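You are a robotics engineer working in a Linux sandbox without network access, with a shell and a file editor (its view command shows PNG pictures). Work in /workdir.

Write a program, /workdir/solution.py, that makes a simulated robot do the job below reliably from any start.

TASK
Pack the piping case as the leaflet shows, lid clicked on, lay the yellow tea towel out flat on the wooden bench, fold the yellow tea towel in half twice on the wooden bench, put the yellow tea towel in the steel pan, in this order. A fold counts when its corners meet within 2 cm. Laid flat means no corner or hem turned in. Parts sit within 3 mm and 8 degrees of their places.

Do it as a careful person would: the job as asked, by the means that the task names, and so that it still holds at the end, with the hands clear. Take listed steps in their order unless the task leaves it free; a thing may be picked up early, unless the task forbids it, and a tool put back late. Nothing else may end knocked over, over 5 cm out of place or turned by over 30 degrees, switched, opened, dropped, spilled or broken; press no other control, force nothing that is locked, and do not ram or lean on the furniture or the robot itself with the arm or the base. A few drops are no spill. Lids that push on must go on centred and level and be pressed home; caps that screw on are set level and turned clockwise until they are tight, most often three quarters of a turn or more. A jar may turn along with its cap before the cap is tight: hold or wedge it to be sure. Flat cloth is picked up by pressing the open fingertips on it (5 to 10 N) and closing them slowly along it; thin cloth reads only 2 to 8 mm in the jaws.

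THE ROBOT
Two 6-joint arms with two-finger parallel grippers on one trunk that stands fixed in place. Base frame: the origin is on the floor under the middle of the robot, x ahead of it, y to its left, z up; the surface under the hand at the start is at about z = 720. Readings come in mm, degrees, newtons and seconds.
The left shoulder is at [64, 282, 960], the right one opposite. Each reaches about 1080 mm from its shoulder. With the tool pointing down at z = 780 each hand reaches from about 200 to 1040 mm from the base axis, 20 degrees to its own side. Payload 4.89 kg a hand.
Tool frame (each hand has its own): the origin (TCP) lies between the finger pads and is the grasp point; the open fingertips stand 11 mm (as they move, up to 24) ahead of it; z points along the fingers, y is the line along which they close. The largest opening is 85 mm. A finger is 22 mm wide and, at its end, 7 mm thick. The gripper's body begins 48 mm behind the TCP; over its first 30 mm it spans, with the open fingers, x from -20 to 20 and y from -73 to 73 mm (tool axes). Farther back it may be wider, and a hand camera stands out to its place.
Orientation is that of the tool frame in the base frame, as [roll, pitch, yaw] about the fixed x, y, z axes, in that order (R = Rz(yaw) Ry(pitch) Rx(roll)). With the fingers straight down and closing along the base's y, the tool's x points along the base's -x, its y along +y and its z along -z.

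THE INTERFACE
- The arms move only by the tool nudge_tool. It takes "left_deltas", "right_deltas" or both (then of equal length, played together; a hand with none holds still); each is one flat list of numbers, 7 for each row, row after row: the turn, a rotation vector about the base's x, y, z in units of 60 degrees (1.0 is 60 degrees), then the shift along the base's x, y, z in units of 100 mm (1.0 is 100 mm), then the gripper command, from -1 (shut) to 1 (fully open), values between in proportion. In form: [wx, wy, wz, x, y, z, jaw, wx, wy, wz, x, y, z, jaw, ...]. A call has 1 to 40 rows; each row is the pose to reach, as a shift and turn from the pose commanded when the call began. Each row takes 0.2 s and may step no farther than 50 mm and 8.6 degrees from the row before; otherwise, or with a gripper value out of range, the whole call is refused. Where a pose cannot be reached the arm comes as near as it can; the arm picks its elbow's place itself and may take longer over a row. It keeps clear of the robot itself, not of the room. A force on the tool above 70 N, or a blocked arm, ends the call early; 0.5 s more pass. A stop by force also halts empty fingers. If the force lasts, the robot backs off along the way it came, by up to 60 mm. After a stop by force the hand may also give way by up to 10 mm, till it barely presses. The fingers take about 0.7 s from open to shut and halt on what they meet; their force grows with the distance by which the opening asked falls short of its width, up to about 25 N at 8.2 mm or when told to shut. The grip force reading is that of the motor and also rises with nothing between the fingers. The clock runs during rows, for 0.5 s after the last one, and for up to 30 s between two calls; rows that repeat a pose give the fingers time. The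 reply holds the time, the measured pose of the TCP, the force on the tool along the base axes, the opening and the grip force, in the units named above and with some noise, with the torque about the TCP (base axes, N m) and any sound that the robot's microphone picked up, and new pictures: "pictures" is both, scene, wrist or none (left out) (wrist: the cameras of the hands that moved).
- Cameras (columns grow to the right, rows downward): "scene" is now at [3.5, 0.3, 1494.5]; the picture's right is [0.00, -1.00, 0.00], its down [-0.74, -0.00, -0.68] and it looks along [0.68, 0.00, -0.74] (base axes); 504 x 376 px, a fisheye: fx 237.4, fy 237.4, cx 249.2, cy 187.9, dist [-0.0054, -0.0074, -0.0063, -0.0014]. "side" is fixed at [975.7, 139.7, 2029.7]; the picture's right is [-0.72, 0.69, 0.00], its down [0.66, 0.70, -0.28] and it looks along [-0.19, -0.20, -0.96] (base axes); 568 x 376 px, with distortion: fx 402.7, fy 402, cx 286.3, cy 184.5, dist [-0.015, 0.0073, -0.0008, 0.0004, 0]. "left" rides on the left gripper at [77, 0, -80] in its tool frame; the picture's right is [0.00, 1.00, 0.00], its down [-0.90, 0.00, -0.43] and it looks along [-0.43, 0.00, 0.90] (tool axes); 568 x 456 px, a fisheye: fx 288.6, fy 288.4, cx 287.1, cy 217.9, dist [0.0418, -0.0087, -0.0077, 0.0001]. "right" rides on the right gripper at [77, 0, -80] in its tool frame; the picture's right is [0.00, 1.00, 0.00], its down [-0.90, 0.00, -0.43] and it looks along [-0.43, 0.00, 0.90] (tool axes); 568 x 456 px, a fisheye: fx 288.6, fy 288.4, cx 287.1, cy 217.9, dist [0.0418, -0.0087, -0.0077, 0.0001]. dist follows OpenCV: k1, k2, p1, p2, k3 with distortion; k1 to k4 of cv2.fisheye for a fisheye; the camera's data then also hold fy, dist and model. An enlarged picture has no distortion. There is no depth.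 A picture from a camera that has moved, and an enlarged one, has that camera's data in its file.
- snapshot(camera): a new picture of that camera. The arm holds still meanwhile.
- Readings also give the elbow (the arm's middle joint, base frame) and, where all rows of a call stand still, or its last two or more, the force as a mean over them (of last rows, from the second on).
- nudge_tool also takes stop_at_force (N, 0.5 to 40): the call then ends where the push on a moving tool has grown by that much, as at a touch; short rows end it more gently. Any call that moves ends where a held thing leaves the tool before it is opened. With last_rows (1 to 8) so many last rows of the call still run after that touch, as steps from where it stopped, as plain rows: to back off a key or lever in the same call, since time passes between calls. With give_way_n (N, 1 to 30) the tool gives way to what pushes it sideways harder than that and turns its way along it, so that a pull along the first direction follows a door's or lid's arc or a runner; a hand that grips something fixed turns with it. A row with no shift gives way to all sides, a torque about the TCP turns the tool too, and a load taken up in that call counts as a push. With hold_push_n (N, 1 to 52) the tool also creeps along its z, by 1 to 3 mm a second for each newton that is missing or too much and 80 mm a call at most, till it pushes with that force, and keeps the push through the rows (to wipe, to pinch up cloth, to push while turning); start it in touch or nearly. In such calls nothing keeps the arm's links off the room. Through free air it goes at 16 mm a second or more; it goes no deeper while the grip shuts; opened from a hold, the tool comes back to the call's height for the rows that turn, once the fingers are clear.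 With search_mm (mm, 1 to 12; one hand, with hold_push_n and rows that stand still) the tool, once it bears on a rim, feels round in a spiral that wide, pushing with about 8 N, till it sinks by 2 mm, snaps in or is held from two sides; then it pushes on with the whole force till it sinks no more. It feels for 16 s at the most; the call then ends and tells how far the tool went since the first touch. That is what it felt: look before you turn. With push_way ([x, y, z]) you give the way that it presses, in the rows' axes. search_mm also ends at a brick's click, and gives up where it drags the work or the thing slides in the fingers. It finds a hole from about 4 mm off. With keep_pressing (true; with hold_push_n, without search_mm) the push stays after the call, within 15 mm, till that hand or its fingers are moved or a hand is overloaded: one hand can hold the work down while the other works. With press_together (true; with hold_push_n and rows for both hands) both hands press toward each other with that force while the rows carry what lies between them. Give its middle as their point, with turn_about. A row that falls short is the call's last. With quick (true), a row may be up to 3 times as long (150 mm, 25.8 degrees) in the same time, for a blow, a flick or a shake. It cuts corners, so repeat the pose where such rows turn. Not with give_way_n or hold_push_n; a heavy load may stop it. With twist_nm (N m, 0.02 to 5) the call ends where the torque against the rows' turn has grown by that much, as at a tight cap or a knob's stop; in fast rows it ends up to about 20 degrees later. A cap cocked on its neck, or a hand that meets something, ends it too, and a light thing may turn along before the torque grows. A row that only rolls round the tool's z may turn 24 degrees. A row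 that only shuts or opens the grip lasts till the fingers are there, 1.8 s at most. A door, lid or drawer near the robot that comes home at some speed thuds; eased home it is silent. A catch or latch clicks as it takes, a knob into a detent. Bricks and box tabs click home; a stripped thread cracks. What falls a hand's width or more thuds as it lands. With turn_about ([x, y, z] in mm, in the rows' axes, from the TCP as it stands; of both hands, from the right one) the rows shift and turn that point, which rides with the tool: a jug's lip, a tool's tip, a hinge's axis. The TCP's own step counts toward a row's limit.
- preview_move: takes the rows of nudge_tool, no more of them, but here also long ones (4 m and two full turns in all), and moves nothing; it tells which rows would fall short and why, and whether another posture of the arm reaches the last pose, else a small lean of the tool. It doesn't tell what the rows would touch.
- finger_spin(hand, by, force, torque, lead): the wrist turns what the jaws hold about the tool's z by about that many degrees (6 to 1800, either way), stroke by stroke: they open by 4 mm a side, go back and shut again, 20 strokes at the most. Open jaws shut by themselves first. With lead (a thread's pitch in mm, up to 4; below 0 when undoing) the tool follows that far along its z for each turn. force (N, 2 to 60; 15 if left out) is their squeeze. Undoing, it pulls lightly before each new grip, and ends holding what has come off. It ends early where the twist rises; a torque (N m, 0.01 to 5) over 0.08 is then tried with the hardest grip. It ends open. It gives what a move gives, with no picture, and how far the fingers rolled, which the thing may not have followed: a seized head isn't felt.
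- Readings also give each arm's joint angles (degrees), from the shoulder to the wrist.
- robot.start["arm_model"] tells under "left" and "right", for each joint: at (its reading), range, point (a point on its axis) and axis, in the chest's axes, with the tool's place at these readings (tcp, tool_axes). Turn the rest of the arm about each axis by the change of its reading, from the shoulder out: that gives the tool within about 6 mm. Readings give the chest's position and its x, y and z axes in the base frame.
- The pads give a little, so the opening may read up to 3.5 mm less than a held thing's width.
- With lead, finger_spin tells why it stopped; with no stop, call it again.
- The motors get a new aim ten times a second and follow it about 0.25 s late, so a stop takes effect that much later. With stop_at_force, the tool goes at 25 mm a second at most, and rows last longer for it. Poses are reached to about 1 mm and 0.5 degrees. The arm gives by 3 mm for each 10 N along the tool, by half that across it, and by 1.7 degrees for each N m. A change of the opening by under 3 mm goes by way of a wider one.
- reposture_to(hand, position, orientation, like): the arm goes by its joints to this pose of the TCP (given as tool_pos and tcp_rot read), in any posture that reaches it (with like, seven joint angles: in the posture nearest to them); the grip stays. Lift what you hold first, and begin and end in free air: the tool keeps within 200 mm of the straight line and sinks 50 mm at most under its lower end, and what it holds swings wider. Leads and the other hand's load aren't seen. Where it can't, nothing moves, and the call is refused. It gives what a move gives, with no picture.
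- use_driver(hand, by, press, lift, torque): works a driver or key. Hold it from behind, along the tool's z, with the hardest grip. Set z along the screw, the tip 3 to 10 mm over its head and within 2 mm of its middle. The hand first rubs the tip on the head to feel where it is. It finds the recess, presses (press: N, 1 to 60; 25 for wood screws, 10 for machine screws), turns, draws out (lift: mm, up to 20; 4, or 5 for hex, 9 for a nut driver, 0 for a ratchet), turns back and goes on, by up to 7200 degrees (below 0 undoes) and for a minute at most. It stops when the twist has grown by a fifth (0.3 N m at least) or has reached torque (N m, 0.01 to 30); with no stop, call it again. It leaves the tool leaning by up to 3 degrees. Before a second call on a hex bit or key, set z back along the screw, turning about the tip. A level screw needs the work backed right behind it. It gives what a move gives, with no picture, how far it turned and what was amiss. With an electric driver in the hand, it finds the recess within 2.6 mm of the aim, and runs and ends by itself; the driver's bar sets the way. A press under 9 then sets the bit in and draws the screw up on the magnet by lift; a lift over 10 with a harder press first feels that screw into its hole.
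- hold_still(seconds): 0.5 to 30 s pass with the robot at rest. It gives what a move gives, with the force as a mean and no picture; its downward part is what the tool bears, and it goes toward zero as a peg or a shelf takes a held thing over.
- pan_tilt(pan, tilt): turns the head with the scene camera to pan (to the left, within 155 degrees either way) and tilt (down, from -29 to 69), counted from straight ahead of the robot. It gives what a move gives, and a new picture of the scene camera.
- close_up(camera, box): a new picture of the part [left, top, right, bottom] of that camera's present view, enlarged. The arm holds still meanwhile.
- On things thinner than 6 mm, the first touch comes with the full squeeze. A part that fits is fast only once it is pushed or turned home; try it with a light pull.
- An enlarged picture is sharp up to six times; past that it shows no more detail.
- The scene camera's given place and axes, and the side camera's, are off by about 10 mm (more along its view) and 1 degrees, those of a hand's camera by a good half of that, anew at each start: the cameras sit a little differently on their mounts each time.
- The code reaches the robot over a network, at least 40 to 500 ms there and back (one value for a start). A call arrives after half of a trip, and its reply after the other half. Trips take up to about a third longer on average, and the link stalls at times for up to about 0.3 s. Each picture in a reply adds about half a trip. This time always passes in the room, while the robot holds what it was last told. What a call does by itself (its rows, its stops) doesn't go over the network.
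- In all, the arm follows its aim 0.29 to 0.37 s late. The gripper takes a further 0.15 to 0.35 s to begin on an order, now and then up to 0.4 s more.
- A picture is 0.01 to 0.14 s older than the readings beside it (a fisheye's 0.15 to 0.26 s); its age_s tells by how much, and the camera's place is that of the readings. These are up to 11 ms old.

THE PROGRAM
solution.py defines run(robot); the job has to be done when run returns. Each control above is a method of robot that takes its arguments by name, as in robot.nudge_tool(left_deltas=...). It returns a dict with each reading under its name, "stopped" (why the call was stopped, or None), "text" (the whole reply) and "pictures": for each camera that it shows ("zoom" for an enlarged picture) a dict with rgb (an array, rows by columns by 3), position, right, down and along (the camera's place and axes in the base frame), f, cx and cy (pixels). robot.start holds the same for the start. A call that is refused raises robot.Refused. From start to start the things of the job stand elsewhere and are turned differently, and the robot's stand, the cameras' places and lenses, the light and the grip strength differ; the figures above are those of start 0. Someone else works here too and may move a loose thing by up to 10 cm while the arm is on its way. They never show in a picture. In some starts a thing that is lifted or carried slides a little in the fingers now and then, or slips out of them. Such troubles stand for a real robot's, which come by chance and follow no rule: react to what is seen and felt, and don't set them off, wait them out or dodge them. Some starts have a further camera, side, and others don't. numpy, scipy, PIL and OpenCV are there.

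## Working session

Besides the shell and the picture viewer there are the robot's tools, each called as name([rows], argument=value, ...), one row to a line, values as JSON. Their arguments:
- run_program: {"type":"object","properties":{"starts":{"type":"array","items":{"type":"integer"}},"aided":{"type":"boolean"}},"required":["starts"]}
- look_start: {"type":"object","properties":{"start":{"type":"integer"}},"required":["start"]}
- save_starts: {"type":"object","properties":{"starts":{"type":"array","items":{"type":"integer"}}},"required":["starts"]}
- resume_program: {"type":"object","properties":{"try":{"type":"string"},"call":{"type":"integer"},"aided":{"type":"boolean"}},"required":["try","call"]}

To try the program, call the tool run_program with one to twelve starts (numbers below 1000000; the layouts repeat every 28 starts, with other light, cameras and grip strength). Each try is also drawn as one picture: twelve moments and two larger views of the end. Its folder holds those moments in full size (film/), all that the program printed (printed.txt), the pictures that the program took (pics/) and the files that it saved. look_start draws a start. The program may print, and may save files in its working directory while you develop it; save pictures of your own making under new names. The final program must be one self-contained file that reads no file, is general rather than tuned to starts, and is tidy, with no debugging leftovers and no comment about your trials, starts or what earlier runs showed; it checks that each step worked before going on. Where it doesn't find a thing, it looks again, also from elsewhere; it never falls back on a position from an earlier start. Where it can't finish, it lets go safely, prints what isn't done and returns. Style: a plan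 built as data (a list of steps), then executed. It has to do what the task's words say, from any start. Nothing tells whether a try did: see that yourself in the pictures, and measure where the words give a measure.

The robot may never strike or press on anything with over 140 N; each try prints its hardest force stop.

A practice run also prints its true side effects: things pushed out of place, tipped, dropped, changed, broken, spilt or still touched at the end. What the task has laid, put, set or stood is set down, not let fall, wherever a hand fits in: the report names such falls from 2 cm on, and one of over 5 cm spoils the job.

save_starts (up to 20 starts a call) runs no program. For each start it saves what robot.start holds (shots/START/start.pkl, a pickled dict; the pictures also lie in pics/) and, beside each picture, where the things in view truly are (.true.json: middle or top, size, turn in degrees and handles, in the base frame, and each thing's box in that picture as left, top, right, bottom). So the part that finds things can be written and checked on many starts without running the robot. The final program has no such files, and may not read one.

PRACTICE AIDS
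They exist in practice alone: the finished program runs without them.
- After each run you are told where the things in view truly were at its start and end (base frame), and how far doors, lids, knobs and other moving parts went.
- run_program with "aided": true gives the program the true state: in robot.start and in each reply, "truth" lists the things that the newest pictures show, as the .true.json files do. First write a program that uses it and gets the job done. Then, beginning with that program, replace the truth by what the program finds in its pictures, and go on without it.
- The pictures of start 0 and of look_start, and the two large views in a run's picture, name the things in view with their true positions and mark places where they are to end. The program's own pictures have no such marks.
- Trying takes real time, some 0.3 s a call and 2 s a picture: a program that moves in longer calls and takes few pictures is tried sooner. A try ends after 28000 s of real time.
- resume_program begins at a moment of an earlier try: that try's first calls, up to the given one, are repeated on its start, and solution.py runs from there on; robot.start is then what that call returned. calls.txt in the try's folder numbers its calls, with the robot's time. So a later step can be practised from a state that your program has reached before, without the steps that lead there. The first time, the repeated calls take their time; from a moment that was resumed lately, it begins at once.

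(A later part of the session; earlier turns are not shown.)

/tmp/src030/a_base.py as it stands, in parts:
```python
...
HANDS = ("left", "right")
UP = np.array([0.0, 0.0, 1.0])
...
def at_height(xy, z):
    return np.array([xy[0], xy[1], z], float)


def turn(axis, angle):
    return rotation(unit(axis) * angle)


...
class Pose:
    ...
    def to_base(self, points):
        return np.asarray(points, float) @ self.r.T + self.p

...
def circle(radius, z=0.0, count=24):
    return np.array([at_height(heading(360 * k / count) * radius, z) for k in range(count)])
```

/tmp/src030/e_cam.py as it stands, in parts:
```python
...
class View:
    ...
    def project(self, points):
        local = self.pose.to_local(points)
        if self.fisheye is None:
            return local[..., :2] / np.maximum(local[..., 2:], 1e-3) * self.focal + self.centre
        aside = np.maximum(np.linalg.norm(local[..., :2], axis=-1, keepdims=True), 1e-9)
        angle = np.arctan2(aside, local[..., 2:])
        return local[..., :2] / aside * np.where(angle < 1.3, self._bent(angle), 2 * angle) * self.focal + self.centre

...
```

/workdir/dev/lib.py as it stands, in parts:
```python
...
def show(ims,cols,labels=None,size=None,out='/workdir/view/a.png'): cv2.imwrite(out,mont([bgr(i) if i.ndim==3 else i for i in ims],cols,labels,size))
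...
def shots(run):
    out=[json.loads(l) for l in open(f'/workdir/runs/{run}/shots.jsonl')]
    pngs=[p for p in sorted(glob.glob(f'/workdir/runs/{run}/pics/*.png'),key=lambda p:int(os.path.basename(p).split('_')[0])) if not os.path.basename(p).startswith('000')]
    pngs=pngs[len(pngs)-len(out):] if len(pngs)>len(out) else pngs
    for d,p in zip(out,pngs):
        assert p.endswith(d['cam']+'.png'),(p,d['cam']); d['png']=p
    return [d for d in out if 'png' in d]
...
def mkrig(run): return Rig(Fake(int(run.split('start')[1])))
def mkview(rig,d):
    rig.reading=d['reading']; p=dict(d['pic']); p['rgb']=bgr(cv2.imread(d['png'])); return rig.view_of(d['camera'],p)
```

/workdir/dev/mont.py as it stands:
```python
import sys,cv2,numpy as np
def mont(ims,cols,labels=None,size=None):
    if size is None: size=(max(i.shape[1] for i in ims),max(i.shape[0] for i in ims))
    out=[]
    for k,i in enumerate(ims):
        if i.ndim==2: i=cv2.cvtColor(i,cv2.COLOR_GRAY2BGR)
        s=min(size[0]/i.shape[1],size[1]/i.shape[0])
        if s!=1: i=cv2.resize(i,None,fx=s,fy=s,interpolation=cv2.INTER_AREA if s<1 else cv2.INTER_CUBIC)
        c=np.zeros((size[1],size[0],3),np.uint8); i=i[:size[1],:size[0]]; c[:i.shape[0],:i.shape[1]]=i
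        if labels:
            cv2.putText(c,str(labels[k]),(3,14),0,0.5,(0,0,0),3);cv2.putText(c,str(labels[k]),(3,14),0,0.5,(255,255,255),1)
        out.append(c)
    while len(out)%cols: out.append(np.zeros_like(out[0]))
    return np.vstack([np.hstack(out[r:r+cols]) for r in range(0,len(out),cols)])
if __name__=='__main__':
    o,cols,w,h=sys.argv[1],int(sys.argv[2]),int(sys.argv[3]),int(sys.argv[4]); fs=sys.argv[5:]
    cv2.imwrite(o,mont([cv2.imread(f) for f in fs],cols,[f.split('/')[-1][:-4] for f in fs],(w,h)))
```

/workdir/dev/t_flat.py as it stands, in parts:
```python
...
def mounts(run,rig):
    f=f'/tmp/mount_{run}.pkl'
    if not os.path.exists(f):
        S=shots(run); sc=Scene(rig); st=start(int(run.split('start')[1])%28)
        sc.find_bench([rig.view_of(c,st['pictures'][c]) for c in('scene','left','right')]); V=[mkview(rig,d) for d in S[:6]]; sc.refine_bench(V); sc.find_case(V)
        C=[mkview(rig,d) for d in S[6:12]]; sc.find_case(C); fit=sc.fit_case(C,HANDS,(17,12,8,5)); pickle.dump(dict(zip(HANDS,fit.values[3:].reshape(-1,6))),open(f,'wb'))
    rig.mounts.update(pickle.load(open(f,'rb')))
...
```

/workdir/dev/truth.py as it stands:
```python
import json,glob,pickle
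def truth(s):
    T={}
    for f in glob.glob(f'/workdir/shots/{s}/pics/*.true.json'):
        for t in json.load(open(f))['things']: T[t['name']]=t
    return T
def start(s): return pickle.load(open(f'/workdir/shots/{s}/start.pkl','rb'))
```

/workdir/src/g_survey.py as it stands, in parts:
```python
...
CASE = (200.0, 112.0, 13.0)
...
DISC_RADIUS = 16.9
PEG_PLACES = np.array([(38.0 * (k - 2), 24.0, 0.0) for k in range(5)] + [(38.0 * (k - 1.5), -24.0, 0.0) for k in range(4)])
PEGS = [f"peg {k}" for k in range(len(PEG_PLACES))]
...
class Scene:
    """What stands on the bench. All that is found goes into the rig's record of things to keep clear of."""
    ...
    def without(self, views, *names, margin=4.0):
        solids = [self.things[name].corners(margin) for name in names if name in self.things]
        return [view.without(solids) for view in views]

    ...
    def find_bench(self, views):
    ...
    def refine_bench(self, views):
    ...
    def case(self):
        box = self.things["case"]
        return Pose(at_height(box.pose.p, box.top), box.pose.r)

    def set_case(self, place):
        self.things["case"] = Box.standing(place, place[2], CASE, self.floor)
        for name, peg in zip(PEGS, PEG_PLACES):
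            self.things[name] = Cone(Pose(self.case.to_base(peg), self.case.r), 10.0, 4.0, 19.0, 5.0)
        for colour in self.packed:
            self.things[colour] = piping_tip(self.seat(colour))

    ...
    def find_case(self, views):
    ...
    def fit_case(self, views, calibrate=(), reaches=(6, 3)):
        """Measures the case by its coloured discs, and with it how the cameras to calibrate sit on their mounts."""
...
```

```bash
cd /workdir; cat src/g_survey.py
```

```text
# ---------------------------------------------------------------- finding the things of the job

BENCH = (695.0, 1200.0, 1.0)
LEAFLET = (193.0, 420.0, 265.0)
LEAFLET_LEAN = 27.0
PAN = (215.0, 275.0, 40.0)
BOARD = (220.0, 240.0, 8.0)
CASE = (200.0, 112.0, 13.0)
LID = (194.0, 106.0, 57.0)
KNOB = (54.0, 15.0, 26.0)
DISC_RADIUS = 16.9
PEG_PLACES = np.array([(38.0 * (k - 2), 24.0, 0.0) for k in range(5)] + [(38.0 * (k - 1.5), -24.0, 0.0) for k in range(4)])
PEGS = [f"peg {k}" for k in range(len(PEG_PLACES))]

# Hue, and brightness beside that of the wood.
COLOURS = {"brown": (19, 0.45), "pink": (340, 1.0), "purple": (278, 0.55), "blue": (225, 0.65), "teal": (177, 0.6),
           "green": (122, 0.55), "yellow": (48, 1.0), "orange": (25, 1.0), "red": (3, 0.8)}
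WARM = ("brown", "yellow", "orange", "red")


def vivid(view):
    """Where a picture is more strongly coloured than the wood, the floor and the cloth are."""
    warm = float(np.clip(view.wood_saturation + 0.13, 0.58, 0.74))
    needed = np.interp(view.hue, [0, 8, 14, 42, 48, 58, 74, 290, 320, 340, 360],
                       [0.45, warm - 0.08, warm, warm, 0.74, 0.74, 0.3, 0.26, 0.15, 0.19, 0.45])
    return ramp(view.saturation - needed, -0.05, 0.07) * ramp(view.saturation * view.brightness, 0.06, 0.12)


def typical_hue(hues):
    rough = bearing(np.mean([heading(hue) for hue in hues], 0))
    return (rough + np.median(wrap(hues - rough))) % 360


def colour_at(views, points):
    """The hue and the brightness that these points have in the views that see them."""
    hues, brightness = [], []
    for view in views:
        pixels = view.project(points[view.sees(points)])
        if len(pixels):
            hues += list(view.sample(view.hue, pixels, nearest=True))
            brightness += list(view.sample(view.brightness, pixels))
    return (typical_hue(np.array(hues)), float(np.median(brightness))) if hues else None


def colour_mismatch(colour, shade):
    hue, brightness = shade
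    return (wrap(colour[0] - hue) / (12 if abs(wrap(hue - 20)) < 45 else 22)) ** 2 + (math.log(colour[1] / brightness) / 0.5) ** 2


def piping_tip(pose, nose=5.3):
    return Cone(pose, 12.0, 16.0, 43.0, nose)


def resting_tip(xy, yaw, tilt, ground, nose=5.3):
    """A tip that touches the ground, with its middle over xy and its nose tilted from upright toward `yaw`."""
    axes = turn(UP, yaw) @ turn([0, 1, 0], tilt)
    tip = piping_tip(Pose(at_height(xy, 0) - axes[:, 2] * 21.5, axes), nose)
    return piping_tip(tip.pose.shifted(UP * (ground - tip.corners()[:, 2].min())), nose)


class Scene:
    """What stands on the bench. All that is found goes into the rig's record of things to keep clear of."""

    def __init__(self, rig):
        self.rig, self.things, self.floor = rig, rig.things, rig.floor
        self.bench = None
        self.pegs = {}
        self.shades = {hand: COLOURS for hand in HANDS}
        self.packed = []
        self.is_closed = False

    def area(self, scale):
        return Sheet.around(self.bench.pose.p, (BENCH[0] + 160, BENCH[1] + 160), scale, self.bench.yaw)

    def on_bench(self, margin):
        return lambda points: self.bench.plan_distance(points) < -margin

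    def support(self, xy):
        """The name of what a small thing at this place lies on."""
        under = [name for name in ("case", "board") if name in self.things and self.things[name].plan_distance(xy) < 4]
        return under[0] if under else "bench"

    def ground(self, xy):
        return self.floor if self.support(xy) == "bench" else self.things[self.support(xy)].top

    def taken(self):
        """The part of the bench's level that is no free bench, the towel aside."""
        sheet = self.area(4.0)
        points = sheet.points() + UP * 4
        taken = self.bench.plan_distance(points) > 0
        for name, thing in self.things.items():
            if name != "towel":
                taken |= np.minimum(thing.plan_distance(points), thing.distance(points)) < (45 if name in self.loose_colours() else 1)
        return Region(sheet, taken)

    def loose_colours(self):
        return [name for name in COLOURS if name not in self.packed]

    def without(self, views, *names, margin=4.0):
        solids = [self.things[name].corners(margin) for name in names if name in self.things]
        return [view.without(solids) for view in views]

    def find_box(self, views, measures, size, base, least, near=None):
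        """A box of this size whose top shows high in one of the measures; None if none scores at least so much."""
        def top(values):
            return [Box.standing(values, values[2], size, base).outline(base + height)]

        length, width, height = size
        layers = [(base + height, patch(length - 8, width - 8), border(length + 8, width + 8, 22))]
        area = self.area(4.0) if near is None else Sheet.around(near, (length + width + 200,) * 2, 4.0)
        place, score, measure = max(((*match_stencil(views, area, measure, layers, math.hypot(length, width) / 2 + 40, range(0, 180, 4),
                                                     self.on_bench(min(length, width) / 4)), measure) for measure in measures),
                                    key=lambda match: match[1])
        log('  box',size,round(score,2),measure.__name__)
        if score < least:
            return None
        place = fit_outline(views, top, place, np.array([15.0, 15.0, 4.0]), (14, 8, 5), 9.0, measure).values
        return Box.standing(place, place[2], size, base)

    # ---- the furniture

    def find_bench(self, views):
        depth, length, _ = BENCH
        layers = [(self.floor, border(depth - 160, length - 160, 75), border(depth + 10, length + 10, 75))]
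        area = Sheet.around((700, 0, self.floor), (2200, 3000), 14.0)
        place, score = match_stencil(views, area, wood, layers, 800, range(0, 180, 3))
        if score < 0.35:
            return False
        place[2] = wrap(place[2] + (180 if heading(place[2])[:2] @ place[:2] < 0 else 0))
        self.bench = Box.standing(place, place[2], BENCH, self.floor - 1)
        return True

    def refine_bench(self, views):
        def solid(values):
            return [Box.standing(values, values[2], BENCH, self.floor - 1).outline(self.floor)]

        fit = fit_outline(views, solid, [*self.bench.pose.p[:2], self.bench.yaw], np.array([30.0, 30.0, 3.0]),
                          (50, 25, 12, 7), 25.0, wood)
        self.bench = Box.standing(fit.values, fit.values[2], BENCH, self.floor - 1)
        for name, side in (("furniture on the left", 1), ("furniture on the right", -1)):
            middle = self.bench.pose.to_base([0, side * (BENCH[1] / 2 + 405), 0])
            self.things[name] = Box.standing(middle, self.bench.yaw, (BENCH[0] + 160, 800, 50), self.floor)

    def find_leaflet(self, views):
        depth, width, height = LEAFLET
        slope = math.tan(math.radians(LEAFLET_LEAN))
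        layers = [(self.floor, patch(30, width, (17, 0)), patch(30, width, (-17, 0)))]
        for rise in (30, 90, 160):
            strip, wider = patch(30, width, (slope * rise, 0)), patch(30, width + 100, (slope * rise, 0))
            layers.append((self.floor + rise, strip, lambda x, y, a=strip, b=wider: b(x, y) & ~a(x, y)))

        def front(values):
            corners = [(slope * rise, side * width / 2, rise) for side in (-1, 1) for rise in (0, height)]
            return [Pose(at_height(values, self.floor), turn(UP, values[2])).to_base(corners)]

        views = self.without(views, "pan", "case")
        place, score = match_stencil(views, self.area(5.0), paper, layers, 300, self.bench.yaw + np.arange(-45, 46, 3),
                                     lambda points: self.on_bench(60)(points) & (self.bench.pose.to_local(points)[..., 0] > 0))
        if score < 0.3:
            return False
        place = fit_outline(views, front, place, np.array([20.0, 20.0, 8.0]), (35, 20, 10), 15.0, paper).values
        foot = Pose(at_height(place, self.floor), turn(UP, place[2]))
        face = foot.r @ turn([0, 1, 0], LEAFLET_LEAN)
        slant = height / math.cos(math.radians(LEAFLET_LEAN))
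        self.things["leaflet"] = Box(Pose(foot.p + face @ [10, 0, slant / 2], face), np.array([20.0, width + 6, slant]))
        self.things["leaflet's back"] = Box.standing(foot.to_base([depth - 35, 0, 0]), place[2], (70, width, height), self.floor)
        return True

    # ---- the case

    @property
    def case(self):
        box = self.things["case"]
        return Pose(at_height(box.pose.p, box.top), box.pose.r)

    def set_case(self, place):
        self.things["case"] = Box.standing(place, place[2], CASE, self.floor)
        for name, peg in zip(PEGS, PEG_PLACES):
            self.things[name] = Cone(Pose(self.case.to_base(peg), self.case.r), 10.0, 4.0, 19.0, 5.0)
        for colour in self.packed:
            self.things[colour] = piping_tip(self.seat(colour))

    def seat(self, colour):
        return self.things[PEGS[self.pegs[colour]]].pose

    def find_case(self, views):
        def discs(x, y, radius=14):
            return np.min([np.hypot(x - peg[0], y - peg[1]) for peg in PEG_PLACES], 0) < radius

        layers = [(self.floor + CASE[2], lambda x, y: patch(*CASE[:2])(x, y) & ~discs(x, y, 19), discs)]
        place, score = match_stencil(views, self.area(3.0), colourless, layers, 118,
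                                     range(0, 360, 4), self.on_bench(20))
        if score > 0.4:
            self.set_case(place)
        return score > 0.4

    def fit_case(self, views, calibrate=(), reaches=(6, 3)):
        """Measures the case by its coloured discs, and with it how the cameras to calibrate sit on their mounts."""
        def discs(values):
            for view in views:
                if view.camera in calibrate:
                    view.remount(values[3:].reshape(-1, 6)[calibrate.index(view.camera)])
            top = Pose(at_height(values, self.floor + CASE[2]), turn(UP, values[2]))
            return [top.to_base(peg + circle(DISC_RADIUS)) for peg in PEG_PLACES]

        guess = np.concatenate([[*self.case.p[:2], self.things["case"].yaw], *(self.rig.mounts[hand] for hand in calibrate)])
        spread = np.array([12.0, 12.0, 3.0] + [5.0, 5.0, 6.0, 0.5, 0.5, 0.5] * len(calibrate))
        rough = fit_outline(views, discs, guess, spread, reaches, 6.0, lambda view: -colourless(view))
        return fit_outline(views, discs, rough.values, spread, (3, 1.5), 3.5, tolerance=0.6)

    def check_case(self, view, update=True):
        """Measures the case anew in a close picture; False if it is not there any more."""
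        fit = self.fit_case(self.without([view], *PEGS, *self.packed, margin=0.8))
        log('  casefit',np.round(fit.values-[*self.case.p[:2],self.things["case"].yaw],1),round(fit.agreement,2),round(fit.coverage,2))
        if update and fit.agreement > 0.6 and fit.coverage > 0.12:
            self.set_case(fit.values)
        return fit.agreement > 0.55

    def name_pegs(self, views):
        colours = [colour_at(views, self.case.to_base(peg + circle(13.0))) for peg in PEG_PLACES]
        if None in colours:
            return False
        names = list(COLOURS)
        rows, columns = linear_sum_assignment([[colour_mismatch(colour, COLOURS[name]) for name in names] for colour in colours])
        self.pegs = {names[column]: int(row) for row, column in zip(rows, columns)}
        for hand in HANDS:
            own = [view for view in views if view.camera == hand]
            self.shades[hand] = {name: colour_at(own, self.seat(name).p + circle(13.0)) or COLOURS[name] for name in names}
        return True

    def tinted(self, view, colour):
        """Where a picture shows this colour, in shade or as bright as the same camera saw it on the case."""
        off = np.minimum(*(abs(wrap(view.hue - shades[colour][0])) for shades in (COLOURS, self.shades[view.camera])))
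        return (vivid(view) * ramp(off, *((16, 9) if colour in WARM else (36, 24)))).astype(np.float32)

    def mismatches(self, views, tip):
        """How badly the tip's colour in these pictures fits that of each loose tip; None if they do not show it."""
        points = tip.pose.to_base(np.vstack([circle(radius, z) for radius, z in ((9.5, 7), (9.5, 14), (7, 21), (5, 29))]))
        hues, glare, brightness = [], [], []
        for view in views:
            pixels = view.project(points[view.sees(points)])
            pixels = pixels[view.sample(vivid(view).astype(np.float32), pixels) > 0.3] if len(pixels) else pixels
            if len(pixels) > 10:
                hues += list(view.sample(view.hue, pixels, nearest=True))
                glare += list(view.sample(view.rgb, pixels, nearest=True).max(1))
                brightness += list(view.sample(view.brightness, pixels))
        if not hues:
            return None
        seen = typical_hue(np.array(hues)[np.array(glare) <= max(np.percentile(glare, 15), 240)]), np.median(brightness)
        return {name: colour_mismatch(seen, COLOURS[name]) for name in self.loose_colours()}

    # ---- the other things

    def find_pan(self, views, least=0.55, near=None):
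        pan = self.find_box(self.without(views, "leaflet", "case"), (pale, white), PAN, self.floor, least, near)
        if pan:
            self.things["pan"] = Tray(pan.pose, pan.size)
        return pan is not None

    def set_lid(self, pose):
        """`pose` is that of the middle of the lid's top face."""
        self.things["lid"] = Box(pose.advanced(-LID[2] / 2), np.array(LID))
        self.things["knob"] = Box(pose.advanced(KNOB[2] / 2), np.array(KNOB))

    def find_lid(self, views):
        lid = self.find_box(self.without(views, "leaflet", "case", "pan"), (pale, white), LID, self.floor + BOARD[2], 0.45)
        if lid:
            self.set_lid(lid.pose.advanced(LID[2] / 2))
        return lid is not None

    def find_board(self, views):
        board = self.find_box(self.without(views, "leaflet", "lid", "pan"), (dark_grey,), BOARD, self.floor, 0.35)
        if board:
            self.things["board"] = board
        return board is not None

    def follow_closed_case(self, views):
        """Notices if the closed case has been moved, as far as these pictures show it."""
        lid, views = self.things["lid"], self.without(views, "leaflet", "pan")
        found = self.find_box(views, (pale, white), LID, lid.top - LID[2], 0.62, lid.pose.p)
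        if found and dist(found.pose.p, lid.pose.p) > 20 and all(
                any(view.sees(box.outline(lid.top)).all() for view in views) for box in (lid, found)):
            log('CASE MOVED',found.pose.p-lid.pose.p)
            self.set_lid(found.pose.advanced(LID[2] / 2))
            self.things["case"] = Box.standing(found.pose.p, found.yaw, CASE, self.floor)

    def find_towel(self, views):
        sheet = self.area(2.0)
        sheet.frame.p[2] = self.floor + 2
        cloth = Cloth.find(self.without(views, "leaflet", "case", "lid"), sheet)
        if cloth:
            self.things["towel"] = cloth
        return cloth

    # ---- the tips

    def measure_tip(self, views, colour, near, search, known=None):
        """The tip of this colour within `search` mm of a place, and how well it fits the pictures (1 at best).

        From aslant a tip that stands looks much like one that lies, so how it was `known` to be counts too.
        """
        ground, matches = self.ground(near), []
        sheet = Sheet.around(at_height(near, ground + 14), (2 * search + 110,) * 2, 1.25)
        flats = [view.flatten(sheet, self.tinted(view, colour)) for view in views]
        for yaw, tilt in [(0, 0)] + [(yaw, 103) for yaw in range(0, 360, 20)]:
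            corners, score = resting_tip(near, yaw, tilt, ground).corners(), 0.0
            for view, (values, seen) in zip(views, flats):
                inside = np.zeros((89, 89), np.uint8)
                outline = (view.cast(corners, ground + 14) - sheet.frame.p)[:, :2] / sheet.scale + 44
                cv2.fillConvexPoly(inside, cv2.convexHull(np.round(outline).astype(np.int32)), 1)
                around = cv2.dilate(inside, np.ones((9, 9))) - inside
                kernel = (inside / inside.sum() - around / around.sum()).astype(np.float32)
                score = score + cv2.filter2D(((values - 0.3) * seen).astype(np.float32), -1, kernel) / len(views)
            score = np.where(np.linalg.norm(sheet.points() - sheet.frame.p, axis=-1) < search, score, -1)
            row, column = np.unravel_index(np.argmax(score), score.shape)
            matches.append((score[row, column], sheet.to_base([column, row])[:2], yaw, tilt))
        fits = [(0.0, 0.0, None)]
        for score, xy, yaw, tilt in [matches[0], max(matches[1:], key=lambda match: match[0])]:
            if score < 0.15:
                continue
            ground = self.ground(xy)
            fit = fit_outline(views, lambda v: [resting_tip(v, v[2], v[3], ground, v[4]).corners()], [*xy, yaw, tilt, 5.3],
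                              np.array([5.0, 5.0, 25.0, 4.0 if tilt else 0.01, 0.5]), (4, 2.5, 1.5), 2.5, tolerance=0.7)
            tip, quality = resting_tip(fit.values, *fit.values[2:4], ground, fit.values[4]), (score + fit.agreement) / 2
            unchanged = known is not None and dist(known.middle, tip.middle) < 18 and known.axis @ tip.axis > 0.8
            fits.append((quality + 0.15 * unchanged, quality, tip))
        _, quality, tip = max(fits, key=lambda fit: fit[0])
        return tip, quality

    def find_tips(self, views):
        """Finds the tips that are not packed yet."""
        views = self.without(self.without(views, "leaflet", "lid", *self.packed), "case", *PEGS, margin=-1.0)
        names, sheet, found = self.loose_colours(), self.area(3.0), []
        sheet.frame.p[2] += 18
        for name in names:
            values = merged(views, sheet, lambda view: self.tinted(view, name))[0] * self.on_bench(-15)(sheet.points())
            blobs = cv2.GaussianBlur(values, (0, 0), 2.2) - cv2.GaussianBlur(values, (0, 0), 7)
            peaks = np.argwhere((blobs == cv2.dilate(blobs, np.ones((11, 11)))) & (blobs > 0.1))
            for row, column in sorted(peaks, key=lambda peak: -blobs[tuple(peak)])[:4]:
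                place = sheet.to_base([column, row])
                best = sorted((view for view in views if view.sees(place + circle(14.0)).mean() > 0.6),
                              key=lambda view: dist(view.pose.p, place) / unit(view.pose.p - place)[2] ** 3)[:2]
                tip, quality = self.measure_tip(best, name, place, 16.0) if best else (None, 0)
                mismatches = quality > 0.4 and self.mismatches(best, tip)
                if mismatches:
                    in_the_cloth = name in WARM and self.things["towel"].plan_distance(place) < -15
                    found.append((quality - 0.35 * in_the_cloth, tip, mismatches))
        found.sort(key=lambda item: -item[0])
        found = [item for k, item in enumerate(found) if all(dist(item[1].middle, better[1].middle) > 17 for better in found[:k])]
        costs = np.array([[min(mismatches[name] + 10 * (1 - quality), 9) for name in names]
                          for quality, _, mismatches in found]).reshape(len(found), len(names))
        for name in names:
            self.things.pop(name, None)
        for row, column in zip(*linear_sum_assignment(costs)):
            if costs[row, column] < 9:
                self.things[names[column]] = found[row][1]

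    # ---- looking round

    def overview(self, places=((-150, -390), (90, -390), (90, 0), (-150, 0), (-150, 370), (90, 370)), distance=430.0, swing=0.0):
        """Pictures from high over these places of the bench, given from its middle to the back and to the left."""
        views = [self.rig.look_at(self.bench.pose.to_base([back, left, 0]), distance, yaw=self.bench.yaw + swing, aim=8.0)
                 for back, left in places]
        return [view for view in views if view]

    def keep_above(self, height):
        self.things["unexplored"] = Box.standing(self.bench.pose.p, self.bench.yaw, (*BENCH[:2], height), self.floor)

    def locate_bench(self):
        rig = self.rig
        views = [rig.view_of(camera, rig.robot.start["pictures"][camera]) for camera in ("scene",) + HANDS]
        rig.move({hand: [Pose(at_height(rig.pose(hand).p, rig.resting_pose(hand).p[2]), rig.pose(hand).r)] for hand in HANDS})
        for pan in (0, -45, 45, None):
            if self.find_bench(views):
                return
            if pan is not None:
                rig.reading = rig.robot.pan_tilt(pan=pan, tilt=48)
                views.append(rig.look("scene"))
        raise Failed("the wooden bench is not in sight")

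    def calibrate(self):
        """Measures the case from several sides, which also shows how the hands' cameras sit on their mounts."""
        views = []
        for hand in sorted(HANDS, key=self.rig.is_parked):
            outward = bearing(self.case.p - self.rig.arms[hand].base)
            for swing, distance, slant, aim in ((-65, 240, 0, 4), (0, 300, 20, 20), (65, 240, 0, 12)):
                views.append(self.rig.look_at(self.case.p, distance, (hand,), outward + swing, slant, aim))
        views = [view for view in views if view]
        hands = tuple(hand for hand in HANDS if any(view.camera == hand for view in views))
        if not views:
            return False
        self.find_case(views)
        fit = self.fit_case(views, hands, (17, 12, 8, 5))
        if fit.agreement < 0.6:
            return False
        self.set_case(fit.values[:3])
        self.rig.mounts.update(zip(hands, fit.values[3:].reshape(-1, 6)))
        return self.name_pegs(views)

    def survey(self):
        self.locate_bench()
        views = []
        for swing in (0, 50, -50):
            self.keep_above(LEAFLET[2] + 15)
            views += self.overview(swing=swing)
            self.refine_bench(views)
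            if self.find_case(views) and self.find_pan(views) and self.find_leaflet(views):
                self.keep_above(LID[2] + KNOB[2] + 15)
                if self.pegs or self.calibrate():
                    for view in views:
                        view.remount(self.rig.mounts[view.camera])
                    self.refine_bench(views)
                    if self.find_pan(views) and self.find_leaflet(views) and self.find_lid(views) and self.find_towel(views):
                        self.find_board(views)
                        self.find_tips(views)
                        del self.things["unexplored"]
                        return
        raise Failed("the case, its lid, the leaflet, the towel and the pan were not all found")

    def look_again(self, swing=0.0, closely=False):
        """Looks over the whole bench for the loose things, and if asked from close by round the lid."""
        self.keep_above(LID[2] + KNOB[2] + 15)
        views = self.overview(swing=swing)
        if closely:
            back, left, _ = self.bench.pose.to_local(self.things["lid"].pose.p)
            views += self.overview([(back + b, left + a) for a in (-170, 0, 170) for b in (-250, -60)], 270.0, -swing)
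        del self.things["unexplored"]
        self.find_pan(views)
        self.find_lid(views)
        self.find_towel(views)
        if self.find_case(views):
            for _ in range(2):
                view = self.rig.look_at(self.case.p, 220.0)
                if view:
                    self.set_case(self.fit_case(self.without([view], *PEGS, *self.packed), reaches=(12, 8, 4)).values)
        self.find_tips(views)
```

```bash
cd /workdir; awk '/^===== click/{exit} {print}' runs/030_start142/log.txt | grep -v "^#" | cut -c1-200 | head -60; grep -h "lidfit" runs/02[456]_*/log.txt runs/030_*/log.txt | awk '{print $(NF-1)}' | sort -n | awk '{a[NR]=$1} END{for(i=0;i<=20;i++) printf "%s ", a[int(1+i*(NR-1)/20)]; print ""}'
```

```text
===== find the things of the job
  box (215.0, 275.0, 40.0) 0.86 white
  box (215.0, 275.0, 40.0) 0.87 white
  box (194.0, 106.0, 57.0) 0.94 white
  box (220.0, 240.0, 8.0) 0.65 dark_grey
===== put the brown tip on its peg
PLAN brown right 4 [ 0.  0. -1.] None None
  inhand ([-0.0, 0.2, -0.0, -0.0], 0.24) ([-0.8, -1.4, 0.9, -3.7], 0.48) ([0.0, -1.8, -0.2, -7.6], 0.45)
  inhand ([0.0, -0.8, 0.0, -0.0], 0.58) ([0.1, -1.1, 0.1, 1.1], 0.69) ([1.0, -1.2, -1.2, -0.5], 0.64)
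  casefit [ 1.9 -0.6 -0.1] 0.87 0.86
  short 1.0
  seated brown [ 3.4 -3.5  5.4] 0.71 1.0
===== put the pink tip on its peg
===== put the purple tip on its peg
===== put the blue tip on its peg
PLAN blue right 4 [ 0.  0. -1.] None None
  inhand ([0.0, 0.1, 0.0, -0.0], 0.16) ([-0.3, -1.6, 1.3, -3.5], 0.51) ([-1.1, -2.5, 2.1, 0.1], 0.62)
  inhand ([0.0, 0.4, 0.0, -0.0], 0.73) ([1.0, 0.4, -0.9, -1.6], 0.76) ([1.5, 0.3, -1.6, -2.5], 0.72)
  casefit [-2.5  0.3  0.4] 1.0 0.33
  short -0.6
  seated blue [ 0.5 -2.3  6. ] 0.66 1.0
===== put the teal tip on its peg
===== put the green tip on its peg
===== put the yellow tip on its peg
===== put the orange tip on its peg
===== put the red tip on its peg
0.18 0.39 0.52 0.65 0.67 0.71 0.74 0.83 0.9 0.92 0.93 0.94 0.95 0.95 0.96 0.97 0.98 0.98 0.99 0.99 1.0 
```

```bash
cd /workdir; ls dev; cat dev/t_cal.py 2>/dev/null | head -40; awk '/^===== click/{exit} {print}' runs/030_start142/log.txt | grep "^#" | cut -c1-120 | sed -n 1,64p
```

```text
bare.py
build.py
chk.py
colstat.py
corn.py
ed.py
folds.py
hems.py
kinall.sh
lay.py
lib.py
lint.py
mont.py
mounts.pkl
peek.py
pics.py
room.py
sum.py
sum.sh
t_clamp.py
t_first.py
t_flat.py
t_geo.py
t_kin.py
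t_leaf.py
t_sur.py
t_tip.py
t_tips.py
truth.py
watch.py
why.py
#1 t2 r1 nudge  l6 [647.9, 9.5, 1130.5] F[0.0, 0.3, -0.1] w85.2 g0.0 r6 [520.4, -446.6, 1130.6] F[0.1, 0.8, -0.1] w85.2 
#2 t7 r4 nudge  l18 [389.0, 588.8, 1128.2] F[0.0, 0.0, 0.1] w85.2 g0.1 
#3 t10 r6 nudge  r12 [712.8, -773.6, 1048.9] F[0.0, 1.1, 0.4] w85.2 g0.0 
#4 t0 r7 snaps right  taken:
#5 t12 r8 nudge  r6 [811.4, -776.0, 1042.2] F[0.0, -0.8, -0.1] w85.2 g0.1 
#6 t0 r10 snaps right  taken:
#7 t16 r12 nudge  r12 [858.5, -382.6, 1050.5] F[-0.1, 0.4, 0.8] w85.2 g0.1 
#8 t0 r13 snaps right  taken:
#9 t18 r15 nudge  r6 [710.7, -385.8, 1051.4] F[0.5, 0.7, 0.6] w85.2 g0.1 
#10 t0 r16 snaps right  taken:
#11 t21 r18 nudge  r12 [712.2, -16.0, 1049.9] F[-0.3, -0.4, 0.2] w85.2 g0.1 
#12 t0 r20 snaps right  taken:
#13 t24 r21 nudge  r6 [811.8, -15.3, 1040.3] F[0.6, -0.8, 0.2] w85.2 g0.1 
#14 t0 r23 snaps right  taken:
#15 t28 r28 nudge  r10 [593.5, -137.3, 870.7] F[0.4, 0.0, 0.3] w85.2 g0.1 
#16 t0 r29 snaps right  taken:
#17 t32 r31 nudge  r13 [549.0, -117.0, 956.9] F[0.3, -0.2, -0.6] w85.2 g0.1 
#18 t0 r33 snaps right  taken:
#19 t36 r35 nudge  r13 [550.5, -58.5, 876.2] F[-0.1, -0.6, 0.2] w85.2 g0.1 
#20 t0 r37 snaps right  taken:
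#21 t40 r39 nudge  r19 [391.4, -589.1, 1131.0] F[0.3, 0.1, 0.3] w85.2 g0.1 
#22 t46 r43 nudge  l25 [541.1, -152.0, 873.3] F[0.3, -0.1, 1.0] w85.2 g0.0 
#23 t0 r44 snaps left  taken:
#24 t50 r46 nudge  l13 [550.8, -106.2, 954.8] F[0.6, 0.4, -0.1] w85.2 g0.0 
#25 t0 r49 snaps left  taken:
#26 t54 r51 nudge  l13 [610.1, -97.9, 877.0] F[0.3, -0.3, -0.1] w85.2 g0.0 
#27 t0 r53 snaps left  taken:
#28 t70 r104 nudge  l22 [390.9, 589.8, 1129.2] F[0.4, 0.6, -0.6] w85.2 g0.0 
#29 t74 r107 nudge  r16 [702.2, -254.3, 838.0] F[-0.9, 0.2, -1.1] w85.2 g0.0 
#30 t0 r108 snaps right  taken:
#31 t77 r112 nudge  r6 [650.8, -270.0, 795.4] F[-0.4, -0.6, 0.1] w37.0 g0.2 
#32 t0 r113 snaps right  taken:
#33 t78 r115 nudge  r1 [646.9, -269.5, 783.6] F[0.3, 0.3, 0.4] w37.0 g0.0 
#34 t81 r117 nudge  r8 [648.4, -267.9, 747.7] F[-0.4, -0.5, 0.1] w37.0 g0.1 
#35 t82 r118 nudge  r2 [648.3, -267.9, 747.5] F[-0.19, -0.1, 0.16] w26.1 g0.1 
#36 t84 r120 nudge  r3 [648.4, -267.9, 747.6] F[0.14, 0.2, 0.32] w23.7 g39.5 
#37 t86 r123 nudge  r5 [647.6, -268.4, 795.4] F[-0.2, 0.1, -0.8] w23.7 g40.1 
#38 t0 r125 snaps right  taken:
#39 t89 r130 nudge  r11 [527.7, -41.4, 809.0] F[-0.3, 0.2, -0.1] w23.7 g40.1 
#40 t0 r132 snaps right  taken:
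#41 t91 r135 nudge  r2 [529.2, -41.0, 784.4] F[0.0, -0.9, -0.8] w23.7 g40.1 
#42 t92 r137 nudge  r4 [529.6, -40.8, 768.8] F[1.9, -1.4, 1.2] w23.7 g39.8 
#43 t95 r141 nudge  r11 [529.2, -41.1, 762.4] F[0.1, -0.5, 0.9] w23.7 g40.0 stopped in row 10 (right hand): the force on
#44 t97 r143 nudge  r3 [529.7, -40.5, 762.3] F[-0.24, -0.27, 0.25] w31.9 g0.0 
#45 t99 r145 nudge  r6 [528.8, -39.8, 809.3] F[0.5, 0.8, 0.0] w31.9 g0.0 
#46 t0 r146 snaps right  taken:
#47 t103 r149 nudge  r12 [869.7, -188.2, 838.7] F[0.0, 0.1, 0.4] w85.2 g0.0 
#48 t0 r153 snaps right  taken:
#49 t105 r158 nudge  r5 [806.5, -210.0, 794.4] F[0.3, 0.1, -0.3] w37.0 g0.1 
#50 t0 r159 snaps right  taken:
#51 t107 r161 nudge  r1 [806.5, -210.2, 784.6] F[0.3, 0.2, 0.2] w37.0 g0.0 
#52 t109 r163 nudge  r8 [805.2, -208.0, 747.3] F[0.4, 0.6, 0.1] w37.0 g0.0 
#53 t111 r165 nudge  r2 [805.2, -208.0, 747.3] F[-0.11, 0.07, 0.04] w25.6 g0.1 
#54 t113 r167 nudge  r3 [805.2, -208.0, 747.4] F[0.13, 0.18, 0.09] w24.1 g39.5 
#55 t114 r170 nudge  r5 [804.9, -209.7, 795.8] F[0.4, -0.3, -0.2] w24.1 g40.3 
#56 t0 r172 snaps right  taken:
#57 t118 r177 nudge  r11 [535.0, -157.0, 809.2] F[0.6, -0.1, 0.2] w24.1 g39.8 
#58 t0 r178 snaps right  taken:
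#59 t119 r181 nudge  r2 [533.9, -157.2, 787.0] F[0.1, 0.4, -0.6] w24.1 g39.2 
#60 t121 r183 nudge  r4 [533.0, -157.2, 769.2] F[1.7, -0.5, 2.5] w24.1 g39.7 
#61 t124 r188 nudge  r10 [532.8, -156.8, 761.9] F[-0.4, -0.2, 1.0] w24.1 g39.7 stopped in row 10 (right hand): the force
#62 t126 r191 nudge  r3 [532.4, -157.5, 761.6] F[0.38, 0.69, 0.18] w32.2 g0.1 
#63 t128 r193 nudge  r6 [532.5, -156.6, 809.1] F[0.2, 0.6, 0.2] w32.2 g0.0 
#64 t0 r195 snaps right  taken:
```

```bash
cd /workdir; cat > dev/t_cal.py <<'E'
import sys; exec(open('/workdir/dev/lib.py').read())
def log(*a): print(*a)
run=sys.argv[1]; S=shots(run); rig=mkrig(run); sc=Scene(rig)
views=[mkview(rig,d) for d in S[:6]]
sc.find_bench(views); sc.refine_bench(views)
cal=[mkview(rig,d) for d in S[6:12]]
print(sc.find_case(cal),sc.case.p,sc.things['case'].yaw)
fit=sc.fit_case(cal,HANDS,(17,12,8,5)); print(np.round(fit.values,2),fit.agreement,fit.coverage)
sc.set_case(fit.values[:3]); rig.mounts.update(zip(HANDS,fit.values[3:].reshape(-1,6)))
print([ (k,t['centre'],t['yaw']) for k,t in S[11]['truth'].items() if k=='piping case'])
ims=[]
def draw(v,place):
    top=Pose(at_height(place,sc.floor+CASE[2]),turn(UP,place[2])); im=cv2.resize(v.rgb,None,fx=2,fy=2)
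    P=[]
    for peg in PEG_PLACES:
        px=v.project(top.to_base(peg+circle(DISC_RADIUS)))*2+0.5; P.append(px)
        for q in px: cv2.circle(im,tuple(np.round(q).astype(int).tolist()),1,(0,0,0),-1)
    P=np.vstack(P); a=np.maximum(P.min(0)-30,0).astype(int); b=(P.max(0)+30).astype(int); return im[a[1]:b[1],a[0]:b[0]]
for v in cal: ims.append(draw(v,fit.values))
for d in S:
    if d['n'] in map(int,sys.argv[2:]):
        v=mkview(rig,d); f=sc.fit_case(sc.without([v],*PEGS,margin=0.8)); print(d['n'],np.round(f.values,1),round(f.agreement,2),round(f.coverage,2)); ims.append(draw(v,f.values))
show(ims,3,size=(520,400))
E
python dev/t_cal.py 030_start142 66 90 92 94 109
```

```text
True [ 556.57612887 -116.55193465  733.        ] 92.0
[ 5.5732e+02 -1.1710e+02  9.4020e+01 -5.0100e+00 -1.7300e+00  4.6200e+00
 -8.3000e-01  1.1900e+00 -9.2000e-01 -6.8900e+00 -3.6100e+00  8.0400e+00
 -1.8000e-01  1.2700e+00 -8.1000e-01] 0.9312652455287864 0.9944444444444445
[('piping case', [558.0, -117.0, 736.0], 93.0)]
66 [ 556.2 -118.3   94. ] 0.87 0.97
90 [ 556.3 -117.6   94. ] 0.85 1.0
92 [ 556.1 -117.5   94. ] 0.86 1.0
94 [ 556.5 -118.1   94.1] 0.86 0.98
109 [ 556.  -118.1   93.7] 0.95 0.75
```

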